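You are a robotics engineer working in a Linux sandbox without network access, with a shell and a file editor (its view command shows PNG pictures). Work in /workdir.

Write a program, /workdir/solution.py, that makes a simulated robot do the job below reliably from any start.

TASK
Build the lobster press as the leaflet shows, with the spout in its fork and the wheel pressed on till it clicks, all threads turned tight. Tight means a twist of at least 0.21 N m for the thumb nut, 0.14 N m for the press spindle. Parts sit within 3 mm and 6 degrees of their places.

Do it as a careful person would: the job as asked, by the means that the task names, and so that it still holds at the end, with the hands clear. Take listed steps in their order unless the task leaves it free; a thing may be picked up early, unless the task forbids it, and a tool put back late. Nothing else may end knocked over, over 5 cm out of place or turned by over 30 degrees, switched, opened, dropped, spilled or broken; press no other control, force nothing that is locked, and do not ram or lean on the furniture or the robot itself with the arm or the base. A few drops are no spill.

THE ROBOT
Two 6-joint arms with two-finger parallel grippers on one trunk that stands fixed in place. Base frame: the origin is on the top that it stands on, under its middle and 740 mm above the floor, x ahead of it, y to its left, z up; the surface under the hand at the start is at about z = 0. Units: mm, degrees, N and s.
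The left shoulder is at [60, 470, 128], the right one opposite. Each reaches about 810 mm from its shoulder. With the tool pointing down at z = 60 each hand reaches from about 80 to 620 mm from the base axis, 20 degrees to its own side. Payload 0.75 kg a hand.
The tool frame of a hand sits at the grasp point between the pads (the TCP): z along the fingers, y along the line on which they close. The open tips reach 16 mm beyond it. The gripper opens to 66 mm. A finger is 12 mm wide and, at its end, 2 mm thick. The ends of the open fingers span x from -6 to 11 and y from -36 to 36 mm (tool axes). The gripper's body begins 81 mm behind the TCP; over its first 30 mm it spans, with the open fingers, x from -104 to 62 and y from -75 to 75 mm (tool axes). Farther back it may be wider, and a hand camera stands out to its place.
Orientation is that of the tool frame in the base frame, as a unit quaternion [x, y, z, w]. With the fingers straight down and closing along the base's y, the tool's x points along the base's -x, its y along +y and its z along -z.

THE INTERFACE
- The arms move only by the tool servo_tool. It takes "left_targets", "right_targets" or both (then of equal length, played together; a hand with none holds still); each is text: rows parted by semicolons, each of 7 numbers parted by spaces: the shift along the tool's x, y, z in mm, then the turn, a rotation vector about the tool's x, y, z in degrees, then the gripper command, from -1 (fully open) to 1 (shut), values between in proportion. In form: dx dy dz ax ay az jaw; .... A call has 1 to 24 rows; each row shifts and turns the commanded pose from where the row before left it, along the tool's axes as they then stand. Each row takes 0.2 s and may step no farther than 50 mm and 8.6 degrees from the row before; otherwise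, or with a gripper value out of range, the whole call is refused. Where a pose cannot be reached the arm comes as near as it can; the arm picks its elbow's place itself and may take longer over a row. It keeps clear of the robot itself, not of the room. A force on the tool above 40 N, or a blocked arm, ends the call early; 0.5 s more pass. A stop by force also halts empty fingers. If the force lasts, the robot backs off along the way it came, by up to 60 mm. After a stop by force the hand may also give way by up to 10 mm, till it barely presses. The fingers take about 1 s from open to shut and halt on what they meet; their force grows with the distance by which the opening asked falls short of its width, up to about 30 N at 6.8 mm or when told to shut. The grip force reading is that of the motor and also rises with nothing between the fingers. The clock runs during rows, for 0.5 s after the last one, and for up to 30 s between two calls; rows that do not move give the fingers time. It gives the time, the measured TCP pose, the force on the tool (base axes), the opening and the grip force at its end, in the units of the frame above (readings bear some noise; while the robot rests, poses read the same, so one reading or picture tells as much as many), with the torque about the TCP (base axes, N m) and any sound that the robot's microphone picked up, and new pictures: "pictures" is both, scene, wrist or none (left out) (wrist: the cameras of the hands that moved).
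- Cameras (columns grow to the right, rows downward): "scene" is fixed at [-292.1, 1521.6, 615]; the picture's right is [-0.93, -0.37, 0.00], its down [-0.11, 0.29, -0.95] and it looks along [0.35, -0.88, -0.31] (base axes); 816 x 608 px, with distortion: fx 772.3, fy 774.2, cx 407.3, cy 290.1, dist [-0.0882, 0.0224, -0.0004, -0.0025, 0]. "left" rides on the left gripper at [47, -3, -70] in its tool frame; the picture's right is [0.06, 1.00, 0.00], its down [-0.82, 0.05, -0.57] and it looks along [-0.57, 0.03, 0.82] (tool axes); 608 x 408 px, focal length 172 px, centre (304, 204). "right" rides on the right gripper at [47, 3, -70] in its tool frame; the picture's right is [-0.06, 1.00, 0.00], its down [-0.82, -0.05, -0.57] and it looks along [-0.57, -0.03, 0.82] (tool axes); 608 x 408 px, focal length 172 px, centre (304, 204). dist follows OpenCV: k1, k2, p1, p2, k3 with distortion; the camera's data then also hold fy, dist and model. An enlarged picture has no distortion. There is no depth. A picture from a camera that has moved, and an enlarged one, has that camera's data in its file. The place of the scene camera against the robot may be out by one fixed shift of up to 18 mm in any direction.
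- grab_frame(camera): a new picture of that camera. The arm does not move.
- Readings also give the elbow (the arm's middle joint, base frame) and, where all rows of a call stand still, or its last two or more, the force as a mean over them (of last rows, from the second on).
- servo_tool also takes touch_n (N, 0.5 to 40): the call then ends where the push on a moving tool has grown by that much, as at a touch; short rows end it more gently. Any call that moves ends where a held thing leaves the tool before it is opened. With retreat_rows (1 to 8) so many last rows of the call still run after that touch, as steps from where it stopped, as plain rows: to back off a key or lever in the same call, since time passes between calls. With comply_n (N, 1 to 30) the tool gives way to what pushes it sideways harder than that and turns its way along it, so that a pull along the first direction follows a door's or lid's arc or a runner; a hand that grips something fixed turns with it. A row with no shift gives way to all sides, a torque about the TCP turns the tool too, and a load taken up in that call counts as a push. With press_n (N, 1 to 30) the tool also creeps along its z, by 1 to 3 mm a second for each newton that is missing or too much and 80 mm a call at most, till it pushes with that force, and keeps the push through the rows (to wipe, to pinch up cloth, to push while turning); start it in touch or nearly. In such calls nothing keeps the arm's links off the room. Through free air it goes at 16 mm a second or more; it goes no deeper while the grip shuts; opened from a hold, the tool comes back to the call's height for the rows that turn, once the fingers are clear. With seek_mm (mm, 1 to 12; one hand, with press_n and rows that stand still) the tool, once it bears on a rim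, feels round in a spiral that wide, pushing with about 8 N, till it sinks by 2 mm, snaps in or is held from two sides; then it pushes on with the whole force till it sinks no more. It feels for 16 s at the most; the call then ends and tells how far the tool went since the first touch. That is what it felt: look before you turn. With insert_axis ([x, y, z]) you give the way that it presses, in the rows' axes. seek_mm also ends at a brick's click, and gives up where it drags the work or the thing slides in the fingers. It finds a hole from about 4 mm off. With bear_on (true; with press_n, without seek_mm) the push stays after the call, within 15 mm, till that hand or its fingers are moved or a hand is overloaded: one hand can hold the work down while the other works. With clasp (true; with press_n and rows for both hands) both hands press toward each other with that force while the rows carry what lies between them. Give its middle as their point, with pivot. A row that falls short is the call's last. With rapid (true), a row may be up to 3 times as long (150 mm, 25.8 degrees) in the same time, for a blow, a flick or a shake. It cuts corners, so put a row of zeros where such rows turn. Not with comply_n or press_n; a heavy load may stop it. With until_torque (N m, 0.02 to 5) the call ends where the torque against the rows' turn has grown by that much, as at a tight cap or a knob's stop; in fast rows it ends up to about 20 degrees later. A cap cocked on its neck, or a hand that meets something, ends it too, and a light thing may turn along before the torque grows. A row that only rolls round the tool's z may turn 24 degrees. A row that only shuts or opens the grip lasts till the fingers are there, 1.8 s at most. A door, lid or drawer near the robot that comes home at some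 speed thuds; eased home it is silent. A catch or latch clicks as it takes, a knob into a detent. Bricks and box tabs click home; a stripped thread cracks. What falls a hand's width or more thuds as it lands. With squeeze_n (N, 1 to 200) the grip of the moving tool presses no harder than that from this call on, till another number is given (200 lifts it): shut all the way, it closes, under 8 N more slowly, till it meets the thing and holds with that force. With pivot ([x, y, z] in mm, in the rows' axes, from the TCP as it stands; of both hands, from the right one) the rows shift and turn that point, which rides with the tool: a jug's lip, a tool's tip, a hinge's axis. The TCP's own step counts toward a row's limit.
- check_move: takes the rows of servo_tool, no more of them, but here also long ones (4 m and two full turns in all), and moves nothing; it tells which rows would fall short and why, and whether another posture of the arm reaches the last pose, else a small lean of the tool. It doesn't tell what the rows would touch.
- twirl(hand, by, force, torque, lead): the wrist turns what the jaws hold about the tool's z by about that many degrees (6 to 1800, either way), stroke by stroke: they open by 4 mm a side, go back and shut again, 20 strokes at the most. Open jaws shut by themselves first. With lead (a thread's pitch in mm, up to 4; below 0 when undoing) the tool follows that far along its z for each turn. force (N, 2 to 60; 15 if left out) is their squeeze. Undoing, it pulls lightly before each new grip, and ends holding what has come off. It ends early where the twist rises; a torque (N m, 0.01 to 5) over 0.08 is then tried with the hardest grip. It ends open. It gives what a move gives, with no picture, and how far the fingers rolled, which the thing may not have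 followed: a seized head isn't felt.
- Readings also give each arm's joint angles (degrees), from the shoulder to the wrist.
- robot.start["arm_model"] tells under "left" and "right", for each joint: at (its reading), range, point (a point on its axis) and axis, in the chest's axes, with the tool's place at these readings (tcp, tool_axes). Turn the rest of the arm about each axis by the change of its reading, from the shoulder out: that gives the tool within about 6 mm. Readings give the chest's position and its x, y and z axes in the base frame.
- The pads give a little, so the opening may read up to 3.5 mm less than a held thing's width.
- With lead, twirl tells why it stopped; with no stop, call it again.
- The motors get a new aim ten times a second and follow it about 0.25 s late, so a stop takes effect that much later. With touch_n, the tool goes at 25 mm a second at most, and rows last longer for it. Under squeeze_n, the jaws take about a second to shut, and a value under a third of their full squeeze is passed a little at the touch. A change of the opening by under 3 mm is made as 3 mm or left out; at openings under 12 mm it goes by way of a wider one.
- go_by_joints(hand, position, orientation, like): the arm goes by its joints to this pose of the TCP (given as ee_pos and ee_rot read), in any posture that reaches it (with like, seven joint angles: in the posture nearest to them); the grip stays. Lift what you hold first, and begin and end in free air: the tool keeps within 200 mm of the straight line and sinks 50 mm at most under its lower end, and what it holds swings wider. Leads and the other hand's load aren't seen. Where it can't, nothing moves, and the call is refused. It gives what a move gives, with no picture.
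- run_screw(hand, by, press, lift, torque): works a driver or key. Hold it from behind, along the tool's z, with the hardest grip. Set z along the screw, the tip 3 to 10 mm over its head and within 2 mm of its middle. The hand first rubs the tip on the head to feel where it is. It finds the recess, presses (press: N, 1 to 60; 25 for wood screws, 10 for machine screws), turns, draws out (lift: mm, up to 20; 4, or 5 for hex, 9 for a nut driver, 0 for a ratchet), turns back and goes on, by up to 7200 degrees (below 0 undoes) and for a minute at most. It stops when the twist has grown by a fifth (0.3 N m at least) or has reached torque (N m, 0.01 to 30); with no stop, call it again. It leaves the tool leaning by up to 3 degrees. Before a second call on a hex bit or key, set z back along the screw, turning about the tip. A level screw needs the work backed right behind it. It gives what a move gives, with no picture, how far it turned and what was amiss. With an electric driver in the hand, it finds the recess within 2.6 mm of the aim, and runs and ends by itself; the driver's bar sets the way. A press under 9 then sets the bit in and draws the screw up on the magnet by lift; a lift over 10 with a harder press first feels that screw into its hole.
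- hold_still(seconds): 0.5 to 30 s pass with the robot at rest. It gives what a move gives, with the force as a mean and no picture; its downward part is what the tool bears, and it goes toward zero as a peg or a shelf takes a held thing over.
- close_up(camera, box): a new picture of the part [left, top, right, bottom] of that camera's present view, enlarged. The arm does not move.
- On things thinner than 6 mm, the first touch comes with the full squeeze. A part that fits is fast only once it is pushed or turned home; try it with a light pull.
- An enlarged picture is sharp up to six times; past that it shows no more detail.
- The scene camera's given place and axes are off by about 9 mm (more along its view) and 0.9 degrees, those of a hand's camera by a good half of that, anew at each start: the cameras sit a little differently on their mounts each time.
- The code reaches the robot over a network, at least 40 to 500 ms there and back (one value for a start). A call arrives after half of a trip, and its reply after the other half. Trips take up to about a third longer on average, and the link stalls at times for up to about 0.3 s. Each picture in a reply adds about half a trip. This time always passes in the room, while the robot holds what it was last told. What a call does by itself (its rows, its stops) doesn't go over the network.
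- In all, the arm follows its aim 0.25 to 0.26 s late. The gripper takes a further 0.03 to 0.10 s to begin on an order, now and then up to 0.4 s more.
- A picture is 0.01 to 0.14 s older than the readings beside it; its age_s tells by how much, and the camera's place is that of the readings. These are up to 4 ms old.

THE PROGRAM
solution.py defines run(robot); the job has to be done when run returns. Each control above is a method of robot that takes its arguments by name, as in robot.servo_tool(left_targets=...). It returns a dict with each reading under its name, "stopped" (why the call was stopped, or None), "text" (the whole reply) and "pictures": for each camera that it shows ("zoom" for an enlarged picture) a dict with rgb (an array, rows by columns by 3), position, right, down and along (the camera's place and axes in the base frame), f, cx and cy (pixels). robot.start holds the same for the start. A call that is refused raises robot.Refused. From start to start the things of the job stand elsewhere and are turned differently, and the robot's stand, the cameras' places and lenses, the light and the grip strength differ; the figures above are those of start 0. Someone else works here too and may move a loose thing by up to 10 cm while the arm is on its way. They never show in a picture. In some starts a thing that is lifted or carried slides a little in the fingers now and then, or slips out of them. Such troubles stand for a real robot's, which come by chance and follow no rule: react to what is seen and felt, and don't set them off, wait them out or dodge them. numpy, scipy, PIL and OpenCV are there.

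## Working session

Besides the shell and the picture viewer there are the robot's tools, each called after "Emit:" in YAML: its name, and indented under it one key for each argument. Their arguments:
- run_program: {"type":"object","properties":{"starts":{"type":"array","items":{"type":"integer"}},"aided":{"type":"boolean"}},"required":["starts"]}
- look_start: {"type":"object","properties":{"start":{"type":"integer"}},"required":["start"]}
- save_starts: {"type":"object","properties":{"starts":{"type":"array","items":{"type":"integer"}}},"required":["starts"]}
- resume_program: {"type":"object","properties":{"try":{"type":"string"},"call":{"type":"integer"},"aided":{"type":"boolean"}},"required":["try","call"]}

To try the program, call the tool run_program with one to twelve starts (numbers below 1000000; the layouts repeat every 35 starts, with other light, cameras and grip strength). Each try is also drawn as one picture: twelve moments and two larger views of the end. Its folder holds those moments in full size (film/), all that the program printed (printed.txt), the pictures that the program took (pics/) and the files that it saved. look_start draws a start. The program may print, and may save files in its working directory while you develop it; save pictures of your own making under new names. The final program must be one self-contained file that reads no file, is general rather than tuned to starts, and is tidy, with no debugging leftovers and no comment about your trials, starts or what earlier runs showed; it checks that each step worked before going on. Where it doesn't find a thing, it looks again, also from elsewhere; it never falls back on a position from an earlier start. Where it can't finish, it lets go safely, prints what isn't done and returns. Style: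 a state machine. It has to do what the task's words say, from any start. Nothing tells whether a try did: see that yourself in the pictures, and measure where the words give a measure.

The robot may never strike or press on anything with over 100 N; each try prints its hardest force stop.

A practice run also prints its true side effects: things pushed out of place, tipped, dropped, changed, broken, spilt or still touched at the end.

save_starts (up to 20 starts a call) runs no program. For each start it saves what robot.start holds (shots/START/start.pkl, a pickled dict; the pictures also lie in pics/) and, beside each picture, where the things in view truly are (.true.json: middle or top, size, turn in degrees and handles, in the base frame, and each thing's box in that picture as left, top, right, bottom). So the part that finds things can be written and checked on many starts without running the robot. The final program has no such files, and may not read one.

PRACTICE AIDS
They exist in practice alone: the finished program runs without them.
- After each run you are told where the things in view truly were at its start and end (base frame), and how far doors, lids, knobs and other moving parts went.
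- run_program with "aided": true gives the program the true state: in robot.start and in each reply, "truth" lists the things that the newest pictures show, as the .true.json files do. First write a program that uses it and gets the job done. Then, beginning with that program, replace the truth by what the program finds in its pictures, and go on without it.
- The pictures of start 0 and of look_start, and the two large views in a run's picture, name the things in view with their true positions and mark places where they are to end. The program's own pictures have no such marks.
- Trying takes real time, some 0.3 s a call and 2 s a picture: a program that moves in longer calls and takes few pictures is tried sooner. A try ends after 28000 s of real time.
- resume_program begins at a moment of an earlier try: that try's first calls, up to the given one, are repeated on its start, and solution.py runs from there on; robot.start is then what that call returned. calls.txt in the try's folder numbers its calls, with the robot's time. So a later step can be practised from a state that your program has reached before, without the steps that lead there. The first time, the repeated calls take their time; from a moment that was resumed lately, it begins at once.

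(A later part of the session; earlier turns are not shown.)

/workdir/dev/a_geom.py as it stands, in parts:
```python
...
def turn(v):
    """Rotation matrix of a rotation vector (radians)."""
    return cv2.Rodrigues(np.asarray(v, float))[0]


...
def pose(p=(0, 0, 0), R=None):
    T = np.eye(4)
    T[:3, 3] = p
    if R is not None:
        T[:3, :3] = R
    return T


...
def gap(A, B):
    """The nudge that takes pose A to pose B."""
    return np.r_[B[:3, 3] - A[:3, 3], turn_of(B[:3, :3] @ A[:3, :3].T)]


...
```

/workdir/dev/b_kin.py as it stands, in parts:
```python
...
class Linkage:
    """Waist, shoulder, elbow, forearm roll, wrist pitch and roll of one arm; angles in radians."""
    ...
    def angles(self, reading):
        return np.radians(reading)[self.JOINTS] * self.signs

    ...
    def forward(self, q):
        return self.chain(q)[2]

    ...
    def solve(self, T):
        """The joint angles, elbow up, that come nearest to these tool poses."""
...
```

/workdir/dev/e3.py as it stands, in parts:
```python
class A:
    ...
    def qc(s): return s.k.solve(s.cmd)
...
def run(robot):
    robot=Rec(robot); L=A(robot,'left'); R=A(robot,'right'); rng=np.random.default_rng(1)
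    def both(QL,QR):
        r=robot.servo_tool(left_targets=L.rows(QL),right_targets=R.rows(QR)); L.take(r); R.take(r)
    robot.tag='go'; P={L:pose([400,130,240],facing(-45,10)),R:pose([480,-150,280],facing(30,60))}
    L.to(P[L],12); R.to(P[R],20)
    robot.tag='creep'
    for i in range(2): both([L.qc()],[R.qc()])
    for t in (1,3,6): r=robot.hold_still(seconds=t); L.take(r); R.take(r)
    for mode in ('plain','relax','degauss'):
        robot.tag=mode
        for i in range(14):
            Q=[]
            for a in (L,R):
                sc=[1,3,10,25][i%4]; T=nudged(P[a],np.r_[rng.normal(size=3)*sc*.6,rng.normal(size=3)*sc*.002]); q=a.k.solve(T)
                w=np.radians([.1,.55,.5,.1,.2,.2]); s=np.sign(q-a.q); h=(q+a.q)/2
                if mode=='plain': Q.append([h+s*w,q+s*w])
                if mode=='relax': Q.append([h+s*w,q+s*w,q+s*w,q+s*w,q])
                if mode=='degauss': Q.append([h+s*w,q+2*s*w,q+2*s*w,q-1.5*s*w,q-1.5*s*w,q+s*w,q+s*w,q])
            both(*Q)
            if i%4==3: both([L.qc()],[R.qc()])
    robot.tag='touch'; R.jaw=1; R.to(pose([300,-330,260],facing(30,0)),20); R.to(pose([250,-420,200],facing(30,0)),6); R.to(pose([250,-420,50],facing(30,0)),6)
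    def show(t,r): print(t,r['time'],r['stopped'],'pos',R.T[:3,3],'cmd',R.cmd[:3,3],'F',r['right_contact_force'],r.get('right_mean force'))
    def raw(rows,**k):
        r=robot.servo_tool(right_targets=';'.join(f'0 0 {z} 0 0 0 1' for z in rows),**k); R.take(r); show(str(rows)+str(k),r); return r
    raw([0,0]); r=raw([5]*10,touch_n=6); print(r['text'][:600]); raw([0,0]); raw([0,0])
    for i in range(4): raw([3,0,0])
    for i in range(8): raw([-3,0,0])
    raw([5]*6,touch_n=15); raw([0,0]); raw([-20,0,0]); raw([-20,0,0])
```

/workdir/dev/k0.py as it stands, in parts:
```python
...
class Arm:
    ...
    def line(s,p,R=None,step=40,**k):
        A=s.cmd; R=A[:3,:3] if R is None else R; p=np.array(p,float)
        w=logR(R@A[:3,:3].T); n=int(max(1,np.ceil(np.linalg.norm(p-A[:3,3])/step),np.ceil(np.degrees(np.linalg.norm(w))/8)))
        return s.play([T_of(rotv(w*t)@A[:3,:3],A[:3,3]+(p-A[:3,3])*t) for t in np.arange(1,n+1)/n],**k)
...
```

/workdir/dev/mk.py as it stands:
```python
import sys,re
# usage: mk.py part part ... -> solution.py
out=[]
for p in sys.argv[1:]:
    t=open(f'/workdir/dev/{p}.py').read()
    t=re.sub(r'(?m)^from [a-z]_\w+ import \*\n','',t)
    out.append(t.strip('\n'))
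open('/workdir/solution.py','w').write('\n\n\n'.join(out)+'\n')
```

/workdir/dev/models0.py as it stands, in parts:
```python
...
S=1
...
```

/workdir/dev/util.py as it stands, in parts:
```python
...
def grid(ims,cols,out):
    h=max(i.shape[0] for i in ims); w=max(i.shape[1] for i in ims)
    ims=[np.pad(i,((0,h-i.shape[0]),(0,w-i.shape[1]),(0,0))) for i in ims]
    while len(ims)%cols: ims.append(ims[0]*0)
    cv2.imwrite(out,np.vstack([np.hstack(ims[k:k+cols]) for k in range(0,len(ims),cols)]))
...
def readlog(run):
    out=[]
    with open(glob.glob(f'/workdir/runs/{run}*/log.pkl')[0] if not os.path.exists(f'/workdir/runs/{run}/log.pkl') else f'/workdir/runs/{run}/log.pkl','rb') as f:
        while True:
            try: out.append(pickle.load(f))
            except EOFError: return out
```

Emit:
run_program:
  starts: [0,3]

```text
start 0: the program ran to its end; ended at 143 s after 81 calls; force stops 2, the hardest at 41 N; side effects: none; picture: runs/008_start0/film.png
truly, at the start (base frame, mm): press base middle [272.0, 55.0, 92.0], turned 161.0 degrees; juice pot middle [267.0, 390.0, 36.0], turned -80.0 degrees; shell basket middle [279.0, 267.0, 46.0], turned -91.0 degrees; plunger middle [440.0, 385.0, 25.0], turned -91.0 degrees; column middle [453.0, -125.0, 72.0], turned -90.0 degrees; column middle [453.0, -200.0, 72.0], turned -90.0 degrees; yoke middle [368.0, -200.0, 25.0], turned -90.0 degrees; thumb nut middle [293.0, -305.0, 18.0], turned -49.0 degrees; thumb nut middle [277.0, -197.0, 18.0], turned 88.0 degrees; press spindle middle [418.0, -318.0, 19.0], turned -100.0 degrees; hand wheel middle [402.0, 261.0, 19.0], turned -174.0 degrees; peg drainer middle [363.0, -200.0, 17.0], turned -90.0 degrees; pot tray middle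 [351.0, 327.0, 8.0], turned -91.0 degrees; lobster press leaflet middle [615.0, -12.0, 133.0], turned -89.0 degrees
truly, at the end (base frame, mm): press base middle [272.0, 55.0, 92.0], turned 161.0 degrees; juice pot middle [267.0, 390.0, 36.0], turned -80.0 degrees; shell basket middle [279.0, 267.0, 46.0], turned -91.0 degrees; plunger middle [440.0, 385.0, 25.0], turned -91.0 degrees; column middle [453.0, -125.0, 72.0], turned -90.0 degrees; column middle [453.0, -200.0, 72.0], turned -90.0 degrees; yoke middle [368.0, -200.0, 25.0], turned -90.0 degrees; thumb nut middle [293.0, -305.0, 18.0], turned -49.0 degrees; thumb nut middle [277.0, -197.0, 18.0], turned 88.0 degrees; press spindle middle [418.0, -318.0, 19.0], turned -100.0 degrees; hand wheel middle [402.0, 261.0, 19.0], turned -174.0 degrees; peg drainer middle [363.0, -200.0, 17.0], turned -90.0 degrees; lobster press leaflet middle [615.0, -12.0, 133.0], turned -89.0 degrees; pot tray middle [351.0, 327.0, 8.0], turned -91.0 degrees
  16.2] cmd [ 250. -420.   50.] F [-1.9, -1.6, 3.6] [-2.68, -1.01, 4.59]
[0, 0]{} 120.1 None pos [ 252.2 -417.9   16.2] cmd [ 250. -420.   50.] F [-1.7, -0.9, 3.0] [-2.34, -0.96, 3.18]
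[3, 0, 0]{} 121.4 None pos [ 252.2 -417.9   16. ] cmd [ 250. -420.   50.] F [-7.2, -2.5, 18.8] [-6.72, -1.92, 17.11]
[3, 0, 0]{} 123.1 stopped in row 3 (right hand): the force on the tool passed its limit at 40 N (the readings are from after the stop); the commanded pose is now the measured one pos [ 252.  -417.7   16.2] cmd [ 250. -420.   50.] F [-0.3, 0.1, 1.2] [-13.18, -3.57, 33.56]
[3, 0, 0]{} 124.5 None pos [ 252.  -417.7   16. ] cmd [ 250. -420.   50.] F [-6.9, -1.7, 19.3] [-6.73, -0.87, 17.34]
[3, 0, 0]{} 125.9 stopped in row 3 (right hand): the force on the tool passed its limit at 41 N (the readings are from after the stop); the commanded pose is now the measured one pos [ 252.  -417.7   16.1] cmd [ 250. -420.   50.] F [-2.3, -1.5, 9.5] [-14.22, -3.11, 35.45]
[-3, 0, 0]{} 127.3 None pos [ 250.8 -418.1   16.4] cmd [ 250. -420.   50.] F [1.3, -0.3, -2.7] [1.39, 0.4, -2.58]
[-3, 0, 0]{} 128.6 None pos [ 248.8 -418.4   18.6] cmd [ 250. -420.   50.] F [0.6, -0.4, -2.4] [0.47, 0.23, -2.86]
[-3, 0, 0]{} 130.0 None pos [ 248.  -418.6   21.1] cmd [ 250. -420.   50.] F [0.1, -0.1, -3.4] [0.34, 0.5, -2.68]
[-3, 0, 0]{} 131.4 None pos [ 248.7 -418.7   24.5] cmd [ 250. -420.   50.] F [0.0, -0.1, -2.6] [0.43, 0.06, -2.81]
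[-3, 0, 0]{} 132.7 None pos [ 248.9 -418.4   26.9] cmd [ 250. -420.   50.] F [-0.4, -0.5, -3.2] [-0.03, 0.07, -2.71]
[-3, 0, 0]{} 134.1 None pos [ 248.7 -418.5   30.1] cmd [ 250. -420.   50.] F [0.4, 0.6, -2.9] [0.22, 0.43, -2.67]
[-3, 0, 0]{} 135.4 None pos [ 248.1 -418.8   34. ] cmd [ 250. -420.   50.] F [-0.1, 0.3, -3.2] [0.26, -0.03, -2.69]
[-3, 0, 0]{} 136.8 None pos [ 248.5 -418.4   36.1] cmd [ 250. -420.   50.] F [0.0, 0.2, -2.5] [0.0, 0.14, -2.65]
[5, 5, 5, 5, 5, 5]{'touch_n': 15} 139.1 stopped in row 6 (right hand): the force on the tool changed by as much as was asked; the commanded pose now lies on the row's line, as far along as the tool got pos [ 253.8 -417.4   16.5] cmd [ 250. -420.   50.] F [-0.5, 0.0, 5.5] None
[0, 0]{} 140.2 None pos [ 253.8 -417.4   16.5] cmd [ 250. -420.   50.] F [2.5, 2.1, 0.3] [1.83, 0.56, 2.3]
[-20, 0, 0]{} 141.6 None pos [ 248.4 -418.8   33.8] cmd [ 250. -420.   50.] F [0.0, 0.2, -3.3] [-0.31, 0.05, -2.57]
[-20, 0, 0]{} 142.9 None pos [ 247.9 -418.7   52.1] cmd [ 250. -420.   50.] F [-0.6, -0.6, -2.1] [-0.05, 0.11, -2.18]

start 3: the program ran to its end; ended at 130 s after 81 calls; force stops 2, the hardest at 41 N; side effects: none; picture: runs/008_start3/film.png
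truly, at the start (base frame, mm): press base middle [346.0, 79.0, 92.0], turned -99.0 degrees; juice pot middle [325.0, 395.0, 35.0], turned -90.0 degrees; shell basket middle [309.0, 277.0, 46.0], turned 36.0 degrees; plunger middle [451.0, 400.0, 25.0], turned -90.0 degrees; column middle [448.0, -135.0, 72.0], turned -92.0 degrees; column middle [446.0, -210.0, 72.0], turned -92.0 degrees; yoke middle [361.0, -208.0, 25.0], turned -92.0 degrees; thumb nut middle [239.0, -138.0, 18.0], turned -148.0 degrees; thumb nut middle [302.0, -295.0, 18.0], turned 144.0 degrees; press spindle middle [292.0, -111.0, 19.0], turned -18.0 degrees; hand wheel middle [431.0, 282.0, 19.0], turned -90.0 degrees; peg drainer middle [356.0, -208.0, 17.0], turned -92.0 degrees; pot tray middle [363.0, 340.0, 8.0], turned -90.0 degrees; lobster press leaflet middle [631.0, 101.0, 133.0], turned -90.0 degrees
truly, at the end (base frame, mm): press base middle [346.0, 79.0, 92.0], turned -99.0 degrees; juice pot middle [325.0, 395.0, 35.0], turned -90.0 degrees; shell basket middle [309.0, 277.0, 46.0], turned 36.0 degrees; plunger middle [451.0, 400.0, 25.0], turned -90.0 degrees; column middle [448.0, -135.0, 72.0], turned -92.0 degrees; column middle [446.0, -210.0, 72.0], turned -92.0 degrees; yoke middle [361.0, -208.0, 25.0], turned -92.0 degrees; thumb nut middle [239.0, -138.0, 18.0], turned -148.0 degrees; thumb nut middle [302.0, -295.0, 18.0], turned 144.0 degrees; press spindle middle [292.0, -111.0, 19.0], turned -18.0 degrees; hand wheel middle [431.0, 282.0, 19.0], turned -90.0 degrees; peg drainer middle [356.0, -208.0, 17.0], turned -92.0 degrees; lobster press leaflet middle [631.0, 101.0, 133.0], turned -90.0 degrees; pot tray middle [363.0, 340.0, 8.0], turned -90.0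 degrees
17.4   16.3] cmd [ 250. -420.   50.] F [-1.9, -1.2, 4.4] [-2.34, -1.3, 3.9]
[0, 0]{} 109.7 None pos [ 252.8 -417.4   16.3] cmd [ 250. -420.   50.] F [-2.4, -0.9, 3.2] [-2.28, -1.67, 3.53]
[3, 0, 0]{} 110.9 None pos [ 252.8 -417.4   16.1] cmd [ 250. -420.   50.] F [-7.7, -1.7, 18.8] [-7.12, -1.57, 17.51]
[3, 0, 0]{} 112.3 stopped in row 3 (right hand): the force on the tool passed its limit at 40 N (the readings are from after the stop); the commanded pose is now the measured one pos [ 253.7 -418.    16.7] cmd [ 250. -420.   50.] F [0.2, -0.6, 0.9] [-14.33, -3.43, 34.9]
[3, 0, 0]{} 113.5 None pos [ 253.7 -418.    16.5] cmd [ 250. -420.   50.] F [-4.2, -1.6, 16.3] [-4.47, -1.27, 14.45]
[3, 0, 0]{} 115.0 stopped in row 3 (right hand): the force on the tool passed its limit at 41 N (the readings are from after the stop); the commanded pose is now the measured one pos [ 253.7 -418.    16.6] cmd [ 250. -420.   50.] F [-2.5, 0.4, 10.1] [-12.0, -5.05, 35.77]
[-3, 0, 0]{} 116.2 None pos [ 251.5 -418.5   16.5] cmd [ 250. -420.   50.] F [1.4, 0.1, -2.3] [0.56, 0.22, -2.7]
[-3, 0, 0]{} 117.4 None pos [ 250.3 -418.9   19.6] cmd [ 250. -420.   50.] F [1.1, 1.2, -3.3] [0.32, 0.01, -2.9]
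[-3, 0, 0]{} 118.7 None pos [ 249.9 -419.    22.2] cmd [ 250. -420.   50.] F [0.3, -0.1, -3.3] [-0.14, -0.21, -3.21]
[-3, 0, 0]{} 119.9 None pos [ 250.8 -419.    25.2] cmd [ 250. -420.   50.] F [0.0, -0.1, -3.5] [0.51, 0.39, -3.08]
[-3, 0, 0]{} 121.1 None pos [ 250.5 -419.    27.8] cmd [ 250. -420.   50.] F [-0.2, 0.0, -3.1] [0.08, 0.08, -2.89]
[-3, 0, 0]{} 122.3 None pos [ 250.2 -418.9   30.5] cmd [ 250. -420.   50.] F [-0.3, -0.3, -2.5] [0.15, 0.3, -3.0]
[-3, 0, 0]{} 123.5 None pos [ 250.1 -419.1   33.1] cmd [ 250. -420.   50.] F [1.1, 0.1, -2.6] [0.33, -0.42, -2.61]
[-3, 0, 0]{} 124.7 None pos [ 249.9 -419.1   36.1] cmd [ 250. -420.   50.] F [0.1, -0.5, -3.5] [0.12, 0.16, -2.83]
[5, 5, 5, 5, 5, 5]{'touch_n': 15} 126.8 stopped in row 6 (right hand): the force on the tool changed by as much as was asked; the commanded pose now lies on the row's line, as far along as the tool got pos [ 255.1 -418.6   16.1] cmd [ 250. -420.   50.] F [-0.1, -0.9, 5.9] None
[0, 0]{} 127.8 None pos [ 255.  -418.6   16.2] cmd [ 250. -420.   50.] F [3.0, 1.1, 2.8] [1.65, 0.22, 3.77]
[-20, 0, 0]{} 129.0 None pos [ 249.8 -420.1   32.5] cmd [ 250. -420.   50.] F [-0.5, 1.2, -1.9] [-0.21, 0.25, -2.85]
[-20, 0, 0]{} 130.2 None pos [ 250.1 -420.9   52.7] cmd [ 250. -420.   50.] F [0.3, 0.3, -2.7] [0.16, 0.53, -2.67]
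```

```bash
cd /workdir && cat > /tmp/t4.py <<'E'
import sys; sys.path.insert(0,'/workdir/dev')
from util import *; from b_kin import *
for run in ('008_start0','008_start3'):
  log=readlog(run); st=log[0][2]
  for h in ('left','right'):
    k=Linkage(st['arm_model'][h],np.array([0,0,128.])); cmd=k.forward(k.first); qp=k.first; S={}
    for n,a,r in log[1:]:
        if r['tag']=='touch': break
        Q=[]
        if h+'_targets' in a:
            for row in a[h+'_targets'].split(';'):
                v=np.array(row.split(),float); cmd=cmd@pose(v[:3],turn(np.radians(v[3:6]))); Q.append(k.solve(cmd))
        T=pose(r[h+'_ee_pos'],Rotation.from_quat(r[h+'_ee_rot']).as_matrix()); q=(k.solve(T)+k.angles(r[h+'_joint angles']))/2; qc=k.solve(cmd)
        if run=='008_start0' and (r['tag'] in('go','creep') or h=='left'): print(r['tag'][:3],h[0],len(Q),'dq',np.degrees(q-qp),'lag',np.degrees(qc-q),'mm',(cmd-T)[:3,3])
        qp=q
        if len(Q)>1: S.setdefault(r['tag'],[]).append(np.r_[(cmd-T)[:3,3],np.degrees(qc-q)])
    for t in ('relax','degauss'): print(run,h,t,np.mean(S[t],0),np.std(S[t],0))
E
python3 /tmp/t4.py
```

```text
go l 12 dq [  4.58  12.11 -12.18   0.12 -10.38  49.31] lag [ 0.41  0.27 -0.52 -0.08 -0.28  0.43] mm [4.3 0.3 0.6]
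go l 0 dq [ 0.02  0.06 -0.22 -0.01 -0.12 -0.03] lag [ 0.38  0.22 -0.3  -0.07 -0.16  0.46] mm [3.1 1.  0.1]
cre l 1 dq [ 0.    0.06 -0.07 -0.    0.01  0.  ] lag [ 0.38  0.16 -0.22 -0.07 -0.17  0.46] mm [ 3.  1. -0.]
cre l 1 dq [ 0.    0.02 -0.02 -0.    0.01  0.  ] lag [ 0.38  0.14 -0.2  -0.07 -0.18  0.46] mm [ 2.9  1.1 -0. ]
cre l 0 dq [-0.01 -0.02 -0.03  0.02 -0.06 -0.  ] lag [ 0.38  0.16 -0.17 -0.1  -0.12  0.46] mm [ 2.7  1.2 -0.1]
cre l 0 dq [ 0.06  0.03 -0.07 -0.   -0.01  0.01] lag [ 0.32  0.13 -0.1  -0.09 -0.12  0.45] mm [ 2.4  1.2 -0.4]
cre l 0 dq [-0.01  0.13 -0.17  0.05  0.06 -0.01] lag [ 0.33  0.    0.07 -0.15 -0.18  0.45] mm [ 1.9  1.4 -0.4]
pla l 2 dq [ 0.21 -0.07  0.13 -0.13 -0.31  0.21] lag [ 0.35 -0.55  0.51 -0.31 -0.1   0.51] mm [-0.09  2.87  1.73]
pla l 2 dq [-0.05  0.42  0.19 -0.03  0.33  0.2 ] lag [-0.13  0.13  0.51  0.26 -0.03  0.16] mm [-1.01  0.41 -3.86]
pla l 2 dq [-2.25 -0.78  1.35 -0.05 -1.09 -2.4 ] lag [-0.   -1.01  0.46 -0.1  -0.15 -0.37] mm [-2.13  1.77  5.85]
pla l 2 dq [-1.4   2.2  -4.3   3.19  0.01  0.88] lag [-0.21  0.04  0.15  0.08 -0.65  0.18] mm [ 0.13 -2.39 -0.72]
pla l 1 dq [ 0.    0.04 -0.07  0.1   0.05  0.03] lag [-0.21 -0.    0.22 -0.02 -0.7   0.15] mm [-0.27 -2.49 -0.82]
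pla l 2 dq [ 4.2  -1.34  3.01 -3.44  0.68  1.73] lag [-0.15 -1.05  0.27 -0.05  0.37  0.18] mm [-3.92  2.08  7.18]
pla l 2 dq [-0.01 -0.07  0.53 -0.36 -0.4   0.19] lag [-0.27 -1.25  0.55  0.08 -0.38  0.13] mm [-3.29  0.49  7.66]
pla l 2 dq [-0.5  -0.98  0.62  0.97  1.03  1.01] lag [-0.33 -1.1   0.46  0.45 -0.06  0.26] mm [-2.81  1.52  6.57]
pla l 2 dq [ 2.52  1.64 -1.15 -1.43 -0.65 -0.38] lag [ 0.11  0.53 -0.54 -0.12 -0.33 -0.29] mm [ 3.17 -2.02 -1.06]
pla l 1 dq [-0.   -0.05  0.07 -0.   -0.2  -0.18] lag [ 0.11  0.58 -0.62 -0.12 -0.13 -0.11] mm [ 2.87 -1.72 -1.26]
pla l 2 dq [-2.5  -0.19 -0.75  1.03  0.81 -1.26] lag [-0.04 -1.43  0.22  0.2  -0.46  0.07] mm [-1.15  1.69 11.14]
pla l 2 dq [ 0.19 -0.04 -0.51  0.09 -0.03  0.24] lag [ 0.23 -0.81 -0.06  0.1  -0.6   0.3 ] mm [2.14 1.31 7.84]
pla l 2 dq [ 0.41  4.3  -4.09 -1.77  2.5   1.54] lag [ 0.34  0.29 -0.23 -0.24 -0.12  0.44] mm [ 2.66  0.4  -0.81]
pla l 2 dq [ 0.13 -8.04 10.78 -0.14 -7.37  1.71] lag [ 0.03 -1.1   0.78  0.02 -0.53  0.32] mm [-1.54  1.88  4.67]
pla l 1 dq [ 0.   -0.08  0.14 -0.   -0.05  0.  ] lag [ 0.03 -1.01  0.64  0.02 -0.47  0.32] mm [-1.34  1.68  5.07]
pla l 2 dq [-0.69  3.11 -5.67  1.82  4.36 -3.01] lag [-0.01  0.63 -0.87  0.08  0.47 -0.13] mm [ 1.38 -1.43 -0.59]
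pla l 2 dq [-0.1   0.01  1.07 -0.43 -0.56 -0.13] lag [ 0.01 -0.95  0.45  0.1  -0.14 -0.15] mm [-1.49  2.    5.27]
rel l 5 dq [ 0.08 -0.04 -1.32  0.32  0.58  0.11] lag [ 0.05 -0.07  0.12  0.12  0.12 -0.11] mm [-0.06  1.22 -0.24]
rel l 5 dq [ 0.12  1.02 -0.96  0.2   1.38  0.66] lag [-0.1  -0.26  0.04  0.33 -0.15 -0.33] mm [0.09 0.19 1.82]
rel l 5 dq [-0.01  2.5  -4.32 -2.41  0.36 -1.13] lag [ 0.   -0.15  0.16  0.18 -0.24 -0.13] mm [0.57 0.33 0.75]
rel l 5 dq [-3.39 -3.21  9.57  8.33 -3.54 -1.66] lag [-0.04 -0.79  0.08  0.02  0.18  0.02] mm [-1.8   1.35  6.02]
rel l 1 dq [ 0.01  0.01 -0.03 -0.03  0.07  0.01] lag [-0.05 -0.8   0.11  0.04  0.11  0.01] mm [-1.6   1.15  5.92]
rel l 5 dq [ 3.36  0.13 -4.43 -6.06  2.14  1.98] lag [-0.04 -0.52  0.33  0.13 -0.35 -0.04] mm [-0.36  0.58  2.7 ]
rel l 5 dq [-0.19  0.    0.09  0.06 -0.2   0.47] lag [-0.14 -0.57  0.14  0.14  0.01 -0.  ] mm [-1.46  0.66  3.95]
rel l 5 dq [ 1.3  -0.02 -0.99 -2.9   0.75  0.9 ] lag [ 0.12  0.03  0.19 -0.15 -0.13  0.2 ] mm [ 0.37  0.43 -1.38]
rel l 5 dq [-2.2   0.49 -1.37  3.92 -1.83 -2.59] lag [ 0.04 -0.33 -0.06  0.06  0.24  0.17] mm [-0.61  1.4   2.88]
rel l 1 dq [ 0.02  0.01  0.08 -0.05  0.06  0.02] lag [ 0.02 -0.34 -0.14  0.11  0.18  0.15] mm [-0.31  1.    3.58]
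rel l 5 dq [ 1.   -0.22  2.35 -1.07  1.27  1.47] lag [ 0.04 -0.55 -0.24  0.03 -0.14 -0.12] mm [ 0.32 -0.02  6.12]
rel l 5 dq [ 0.25 -0.02 -0.51 -0.04 -0.13  0.2 ] lag [-0.01 -0.26  0.45  0.05 -0.17 -0.07] mm [-0.75  0.83 -0.5 ]
rel l 5 dq [-1.35 -0.75  2.57  1.01 -0.69 -2.25] lag [-0.09 -0.49 -0.32  0.19  0.28 -0.19] mm [-0.85  0.65  5.75]
rel l 5 dq [ 0.87 -1.47  2.65 -2.61 -3.22  2.23] lag [ 0.09 -0.63  0.06 -0.03  0.    0.11] mm [-0.59  1.23  4.98]
rel l 1 dq [ 0.01 -0.06  0.08 -0.03 -0.1   0.02] lag [ 0.07 -0.57 -0.03  0.    0.1   0.1 ] mm [-0.59  1.23  4.88]
rel l 5 dq [ 0.05  1.84 -4.83  1.83  3.71 -0.62] lag [ 0.11 -0.37  0.29  0.09 -0.12  0.13] mm [0.12 1.82 1.68]
rel l 5 dq [ 0.03 -0.01  0.33 -0.04 -0.39 -0.37] lag [-0.07 -0.22  0.03  0.19  0.01  0.03] mm [-0.3   0.42  1.94]
deg l 8 dq [ 0.48  0.15 -0.07 -0.17  0.35  0.86] lag [-0.22 -0.63  0.42  0.29 -0.3  -0.25] mm [-1.51  0.36  3.03]
deg l 8 dq [ 0.14 -0.54  0.43 -0.45 -0.54 -0.18] lag [-0.11 -0.47  0.32 -0.    0.15  0.02] mm [-2.4   0.99  2.19]
deg l 8 dq [ 0.37  0.16  0.96  0.68 -0.44 -0.9 ] lag [ 0.05 -0.5  -0.03 -0.03  0.03  0.3 ] mm [-0.55  0.73  4.48]
deg l 8 dq [ 1.8  -5.39 10.95 -3.6  -6.89  0.3 ] lag [-0.08 -0.35 -0.1   0.13 -0.02  0.08] mm [-0.45 -0.1   3.47]
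deg l 1 dq [ 0.    0.    0.    0.   -0.05  0.  ] lag [-0.08 -0.35 -0.1   0.13  0.03  0.08] mm [-0.45 -0.1   3.47]
deg l 8 dq [ -2.7    5.94 -12.55   3.59   8.32   0.55] lag [ 0.04 -0.56 -0.02  0.   -0.1  -0.  ] mm [-0.34  0.69  4.94]
deg l 8 dq [-0.08 -0.78  1.29  0.45 -1.11  0.11] lag [ 0.04 -0.01 -0.64  0.    0.27 -0.01] mm [ 0.74 -0.38  3.44]
deg l 8 dq [-0.41  2.56 -1.25  0.98 -1.47 -0.24] lag [ 0.04 -0.9   0.46  0.12  0.04  0.08] mm [-1.61  2.78  5.12]
deg l 8 dq [ 0.22 -1.06 -1.46 -1.    4.78  0.69] lag [ 0.07 -0.36  0.41  0.01 -0.51  0.19] mm [0.31 0.36 0.66]
deg l 1 dq [0. 0. 0. 0. 0. 0.] lag [ 0.07 -0.36  0.41  0.01 -0.51  0.19] mm [0.31 0.36 0.66]
deg l 8 dq [ 0.38 -0.72  0.96 -0.56 -2.04 -0.6 ] lag [ 0.14 -0.44  0.31 -0.05 -0.39  0.15] mm [0.35 0.91 2.38]
deg l 8 dq [ 0.29  0.16 -0.17 -0.24  0.18 -0.61] lag [-0.06 -0.43  0.33  0.2  -0.35  0.11] mm [-0.14  0.54  1.93]
deg l 8 dq [ 0.84  0.46 -0.87 -0.19  2.85  1.62] lag [ 0.11 -0.71  0.48  0.03 -0.36  0.09] mm [-0.53  1.62  3.41]
deg l 8 dq [-0.15 -2.89  3.45 -2.3  -4.96  4.31] lag [ 0.11 -0.31  0.06  0.02 -0.15 -0.09] mm [0.62 1.06 2.51]
deg l 1 dq [-0.    0.03 -0.06  0.   -0.02 -0.  ] lag [ 0.11 -0.35  0.12  0.02 -0.12 -0.09] mm [0.42 1.26 2.41]
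deg l 8 dq [-0.77  2.44 -2.53  2.53  2.44 -5.12] lag [-0.12 -0.64  0.32  0.09 -0.47 -0.1 ] mm [-0.84 -0.29  3.8 ]
deg l 8 dq [ 0.21  0.08 -0.13 -0.27 -0.6   0.83] lag [-0.04 -0.56  0.29  0.13 -0.07  0.06] mm [-1.1   1.29  3.01]
008_start0 left relax [-0.38  0.79  2.6  -0.   -0.37  0.09  0.1  -0.03 -0.02] [0.66 0.51 2.4  0.08 0.22 0.2  0.11 0.18 0.14]
008_start0 left degauss [-0.53  0.75  3.17 -0.   -0.49  0.19  0.07 -0.16  0.05] [0.87 0.79 1.17 0.1  0.2  0.3  0.09 0.23 0.13]
go r 0 dq [ 0.03  0.01  0.02 -0.07 -0.07  0.02] lag [-0.03 -0.01 -0.02  0.07  0.07 -0.02] mm [ 0.08 -0.26  0.04]
go r 20 dq [-11.47 -20.14  43.35 -24.6  -80.57 -23.32] lag [-0.33 -0.84  0.31  0.16 -0.64 -0.77] mm [-0.4 -2.7  7. ]
cre r 1 dq [-0.08 -0.02  0.03  0.1  -0.05 -0.22] lag [-0.25 -0.82  0.28  0.06 -0.59 -0.55] mm [-0.4 -2.5  6.9]
cre r 1 dq [-0.01 -0.01  0.05  0.02  0.   -0.02] lag [-0.25 -0.81  0.23  0.04 -0.59 -0.53] mm [-0.4 -2.4  6.8]
cre r 0 dq [-0.01 -0.07  0.02  0.02  0.   -0.02] lag [-0.24 -0.74  0.22  0.02 -0.6  -0.51] mm [-0.3 -2.2  6.7]
cre r 0 dq [ 0.04 -0.09  0.08 -0.22 -0.06  0.26] lag [-0.28 -0.65  0.14  0.25 -0.54 -0.77] mm [ 0.  -2.2  6.2]
cre r 0 dq [ 0.01 -0.11  0.06 -0.11 -0.03  0.1 ] lag [-0.29 -0.54  0.07  0.36 -0.51 -0.88] mm [ 0.4 -1.9  5.8]
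008_start0 right relax [ 0.11  0.67  3.21  0.08 -0.08 -0.28 -0.26  0.03  0.05] [0.47 0.82 1.3  0.09 0.1  0.15 0.52 0.18 0.59]
008_start0 right degauss [ 0.37  0.85  3.57  0.06 -0.06 -0.36 -0.24 -0.01 -0.01] [0.49 0.79 1.25 0.11 0.11 0.15 0.47 0.18 0.54]
008_start3 left relax [ 0.22  0.46  1.72  0.   -0.2  -0.01  0.1  -0.05  0.03] [0.81 0.57 1.95 0.1  0.19 0.25 0.14 0.2  0.12]
008_start3 left degauss [-0.61  0.14  2.95 -0.1  -0.29 -0.1   0.15  0.07 -0.13] [0.58 0.72 1.37 0.09 0.21 0.36 0.12 0.22 0.16]
008_start3 right relax [-0.36  0.9   2.58  0.12 -0.11 -0.14 -0.32 -0.1   0.17] [0.38 0.56 1.56 0.09 0.13 0.15 0.51 0.15 0.51]
008_start3 right degauss [-0.19  0.53  3.85  0.11 -0.19 -0.21 -0.35 -0.05  0.14] [0.79 0.86 1.19 0.09 0.16 0.18 0.3  0.18 0.31]
```

```bash
cd /workdir && python3 - <<'E'
t=open('dev/e3.py').read(); t=t[:t.index("    robot.tag='creep'")]
t+='''    robot.tag='loop'; q0={a:a.qc() for a in (L,R)}
    tri=lambda x:abs((x-1)%4-2)-1
    for i in range(1,100):
        both(*[[q0[a]+np.radians([.8*tri(i/5),1.8*tri(i/8),1.6*tri(i/6),1.*tri(i/4),1.2*tri(i/5.5),1.2*tri(i/7)])] for a in (L,R)])
    robot.tag='slow'
    for i in range(30):
        Q=[]
        for a in (L,R):
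            q=q0[a]+np.radians(rng.uniform(-2,2,6)); c=a.qc(); Q.append([c+(q-c)*t for t in (.3,.55,.72,.85,.94,1)])
        both(*Q)
'''
open('dev/e4.py','w').write(t)
E
python3 dev/mk.py a_geom b_kin rec e4
```

```text
(no output)
```

Emit:
run_program:
  starts: [3]

```text
start 3: the program ran to its end; ended at 142 s after 131 calls; force stops 0; side effects: none; picture: runs/009_start3/film.png
truly, at the start (base frame, mm): press base middle [346.0, 79.0, 92.0], turned -99.0 degrees; juice pot middle [325.0, 395.0, 35.0], turned -90.0 degrees; shell basket middle [309.0, 277.0, 46.0], turned 36.0 degrees; plunger middle [451.0, 400.0, 25.0], turned -90.0 degrees; column middle [448.0, -135.0, 72.0], turned -92.0 degrees; column middle [446.0, -210.0, 72.0], turned -92.0 degrees; yoke middle [361.0, -208.0, 25.0], turned -92.0 degrees; thumb nut middle [239.0, -138.0, 18.0], turned -148.0 degrees; thumb nut middle [302.0, -295.0, 18.0], turned 144.0 degrees; press spindle middle [292.0, -111.0, 19.0], turned -18.0 degrees; hand wheel middle [431.0, 282.0, 19.0], turned -90.0 degrees; peg drainer middle [356.0, -208.0, 17.0], turned -92.0 degrees; pot tray middle [363.0, 340.0, 8.0], turned -90.0 degrees; lobster press leaflet middle [631.0, 101.0, 133.0], turned -90.0 degrees
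truly, at the end (base frame, mm): press base middle [346.0, 79.0, 92.0], turned -99.0 degrees; juice pot middle [325.0, 395.0, 35.0], turned -90.0 degrees; shell basket middle [309.0, 277.0, 46.0], turned 36.0 degrees; plunger middle [451.0, 400.0, 25.0], turned -90.0 degrees; column middle [448.0, -135.0, 72.0], turned -92.0 degrees; column middle [446.0, -210.0, 72.0], turned -92.0 degrees; yoke middle [361.0, -208.0, 25.0], turned -92.0 degrees; thumb nut middle [239.0, -138.0, 18.0], turned -148.0 degrees; thumb nut middle [302.0, -295.0, 18.0], turned 144.0 degrees; press spindle middle [292.0, -111.0, 19.0], turned -18.0 degrees; hand wheel middle [431.0, 282.0, 19.0], turned -90.0 degrees; lobster press leaflet middle [631.0, 101.0, 133.0], turned -90.0 degrees; peg drainer middle [356.0, -208.0, 17.0], turned -92.0 degrees; pot tray middle [363.0, 340.0, 8.0], turned -90.0 degrees
```

```bash
cd /workdir && python3 -c "import matplotlib; print(matplotlib.__version__)"; cat > /tmp/t5.py <<'E'
import sys; sys.path.insert(0,'/workdir/dev')
from util import *; from b_kin import *
log=readlog('009_start3'); st=log[0][2]; ims=[]
for h in ('left','right'):
    k=Linkage(st['arm_model'][h],np.array([0,0,128.])); cmd=k.forward(k.first); D=[]; tags=[]
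    for n,a,r in log[1:]:
        if h+'_targets' in a:
            for row in a[h+'_targets'].split(';'):
                v=np.array(row.split(),float); cmd=cmd@pose(v[:3],turn(np.radians(v[3:6])))
        T=pose(r[h+'_ee_pos'],Rotation.from_quat(r[h+'_ee_rot']).as_matrix()); q=(k.solve(T)+k.angles(r[h+'_joint angles']))/2; qc=k.solve(cmd)
        D.append(np.degrees([qc,q])); tags.append(r['tag'])
    D=np.array(D)[2:]; D-=D[:99,0].mean(0)
    for j in range(6):
        im=np.full((150,790,3),255,np.uint8); cv2.line(im,(0,75),(790,75),(200,200,200))
        for y,c in ((D[:,0,j],(200,0,0)),(D[:,1,j],(0,0,220)),(D[:,0,j]-D[:,1,j],(0,140,0))):
            cv2.polylines(im,[np.c_[np.arange(len(y))*6,75-y*33].astype(np.int32)],False,c,1,cv2.LINE_AA)
        ims.append(im)
grid([ims[i+6*s] for i in range(6) for s in (0,1)],2,'v/a.png')
E
python3 /tmp/t5.py
```

```text
Traceback (most recent call last):
  File "<string>", line 1, in <module>
    import matplotlib; print(matplotlib.__version__)
    ^^^^^^^^^^^^^^^^^
ModuleNotFoundError: No module named 'matplotlib'
```

View /workdir/v/a.png

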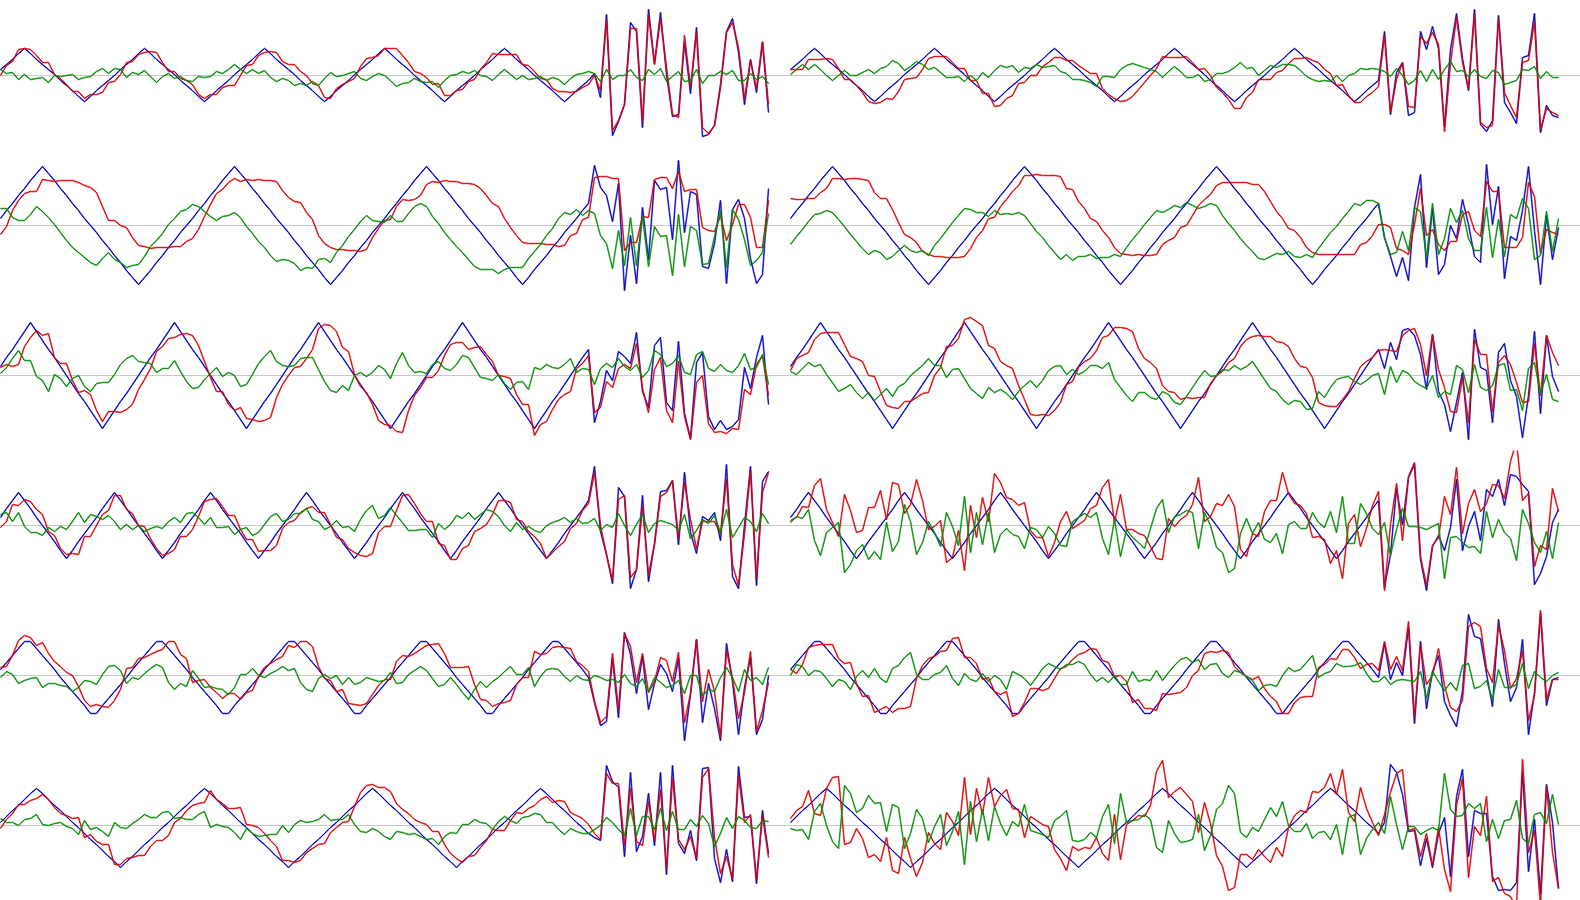

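```bash
cd /workdir && cat > /tmp/t6.py <<'E'
import sys; sys.path.insert(0,'/workdir/dev')
from util import *; from b_kin import *
from scipy.optimize import least_squares
for run in ('009_start3','008_start0','008_start3','007_start6','007_start9'):
  log=readlog(run)
  if len(log)==1: log=log[0]
  st=log[0][2]
  for h in ('left','right'):
    k=Linkage(st['arm_model'][h],np.array([0,0,128.])); cmd=k.forward(k.first); D=[]
    for n,a,r in log[1:]:
        if r['tag']=='touch': break
        if h+'_targets' not in a: continue
        Q=[]
        for row in a[h+'_targets'].split(';'):
            v=np.array(row.split(),float); cmd=cmd@pose(v[:3],turn(np.radians(v[3:6]))); Q.append(k.solve(cmd))
        T=pose(r[h+'_ee_pos'],Rotation.from_quat(r[h+'_ee_rot']).as_matrix()); D.append((np.degrees(Q),np.degrees(k.solve(T)),T,r['tag']))
    def sim(p):
        w,c=abs(p[:6]),p[6:]; q=np.degrees(k.first); out=[]
        for Q,qm,T,tag in D:
            for x in Q: q=np.clip(q,x-c-w,x-c+w)
            out.append(q); q=qm
        return np.array(out)
    M=np.array([d[1] for d in D]); p=least_squares(lambda p:(sim(p)-M).ravel(),np.r_[np.ones(6)*.3,np.zeros(6)]).x
    S=sim(p); E=np.array([gap(k.forward(np.radians(s)),d[2]) for s,d in zip(S,D)]); E[:,3:]*=57.3
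    print(run,h,'w',abs(p[:6]),'c',p[6:],'\n    jres',(S-M).std(0),'cart',E.std(0),'ac',np.array([np.corrcoef(E[1:,i],E[:-1,i])[0,1] for i in range(6)]))
    if run[:3]=='009': print('    loop',E[2:100].std(0),'slow',E[101:].std(0))
E
python3 /tmp/t6.py
```

```text
009_start3 left w [0.11 0.79 0.28 0.19 0.16 0.21] c [-0.05 -0.43  0.12  0.06 -0.11  0.  ] 
    jres [0.1  0.13 0.21 0.13 0.19 0.16] cart [0.65 0.6  1.03 0.15 0.16 0.14] ac [0.3  0.14 0.3  0.05 0.16 0.11]
    loop [0.64 0.56 0.97 0.15 0.16 0.12] slow [0.65 0.7  1.03 0.16 0.15 0.19]
009_start3 right w [0.16 0.7  0.4  0.08 0.21 0.05] c [ 0.07 -0.21 -0.22 -0.23  0.02 -0.  ] 
    jres [0.11 0.1  0.16 0.52 0.22 0.51] cart [0.56 0.63 1.08 0.17 0.18 0.14] ac [ 0.38  0.25  0.46  0.27  0.09 -0.01]
    loop [0.49 0.58 1.13 0.17 0.17 0.14] slow [0.64 0.79 0.94 0.14 0.19 0.14]
008_start0 left w [0.18 0.65 0.4  0.15 0.14 0.26] c [ 0.02 -0.41  0.1   0.07 -0.1   0.06] 
    jres [0.11 0.19 0.24 0.11 0.22 0.15] cart [0.78 0.72 1.26 0.15 0.16 0.11] ac [ 0.14  0.11 -0.16 -0.1  -0.26  0.28]
008_start0 right w [0.2  0.65 0.46 0.18 0.26 0.32] c [ 0.06 -0.09 -0.32 -0.25 -0.01 -0.01] 
    jres [0.09 0.09 0.15 0.45 0.2  0.51] cart [0.45 0.66 0.87 0.2  0.12 0.15] ac [0.26 0.06 0.   0.16 0.09 0.13]
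008_start3 left w [0.15 0.78 0.38 0.17 0.18 0.33] c [-0.05 -0.29 -0.07  0.15  0.01 -0.03] 
    jres [0.1  0.15 0.23 0.11 0.19 0.15] cart [0.68 0.6  0.9  0.14 0.11 0.13] ac [ 0.14 -0.08  0.12  0.01  0.17  0.02]
008_start3 right w [0.17 0.64 0.49 0.21 0.2  0.29] c [ 0.12 -0.14 -0.26 -0.29 -0.01  0.11] 
    jres [0.11 0.13 0.18 0.51 0.2  0.55] cart [0.6  0.73 1.18 0.18 0.15 0.15] ac [0.19 0.23 0.25 0.21 0.01 0.12]
007_start6 left w [0.17 0.65 0.45 0.22 0.34 0.29] c [-0.07 -0.15 -0.12  0.05  0.   -0.05] 
    jres [0.15 0.25 0.26 0.18 0.2  0.18] cart [0.85 0.6  1.07 0.23 0.18 0.08] ac [0.05 0.18 0.39 0.38 0.39 0.02]
007_start6 right w [0.07 0.63 0.5  0.06 0.21 0.18] c [ 0.06 -0.06 -0.24 -0.04  0.09  0.06] 
    jres [0.15 0.25 0.22 0.2  0.2  0.29] cart [0.78 0.81 2.31 0.32 0.14 0.13] ac [ 0.25  0.13  0.57  0.55  0.14 -0.24]
007_start9 left w [0.14 0.61 0.45 0.26 0.35 0.24] c [-0.08  0.04 -0.22  0.2   0.09 -0.  ] 
    jres [0.21 0.2  0.26 0.2  0.28 0.23] cart [0.99 0.76 1.39 0.26 0.17 0.15] ac [-0.26  0.38  0.31  0.38 -0.13  0.02]
007_start9 right w [0.1  0.62 0.6  0.4  0.38 0.38] c [ 0.08 -0.13 -0.17  0.13  0.04  0.12] 
    jres [0.13 0.32 0.28 0.33 0.3  0.32] cart [1.29 1.09 2.22 0.37 0.27 0.17] ac [-0.02  0.46  0.56  0.62  0.23  0.  ]
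```

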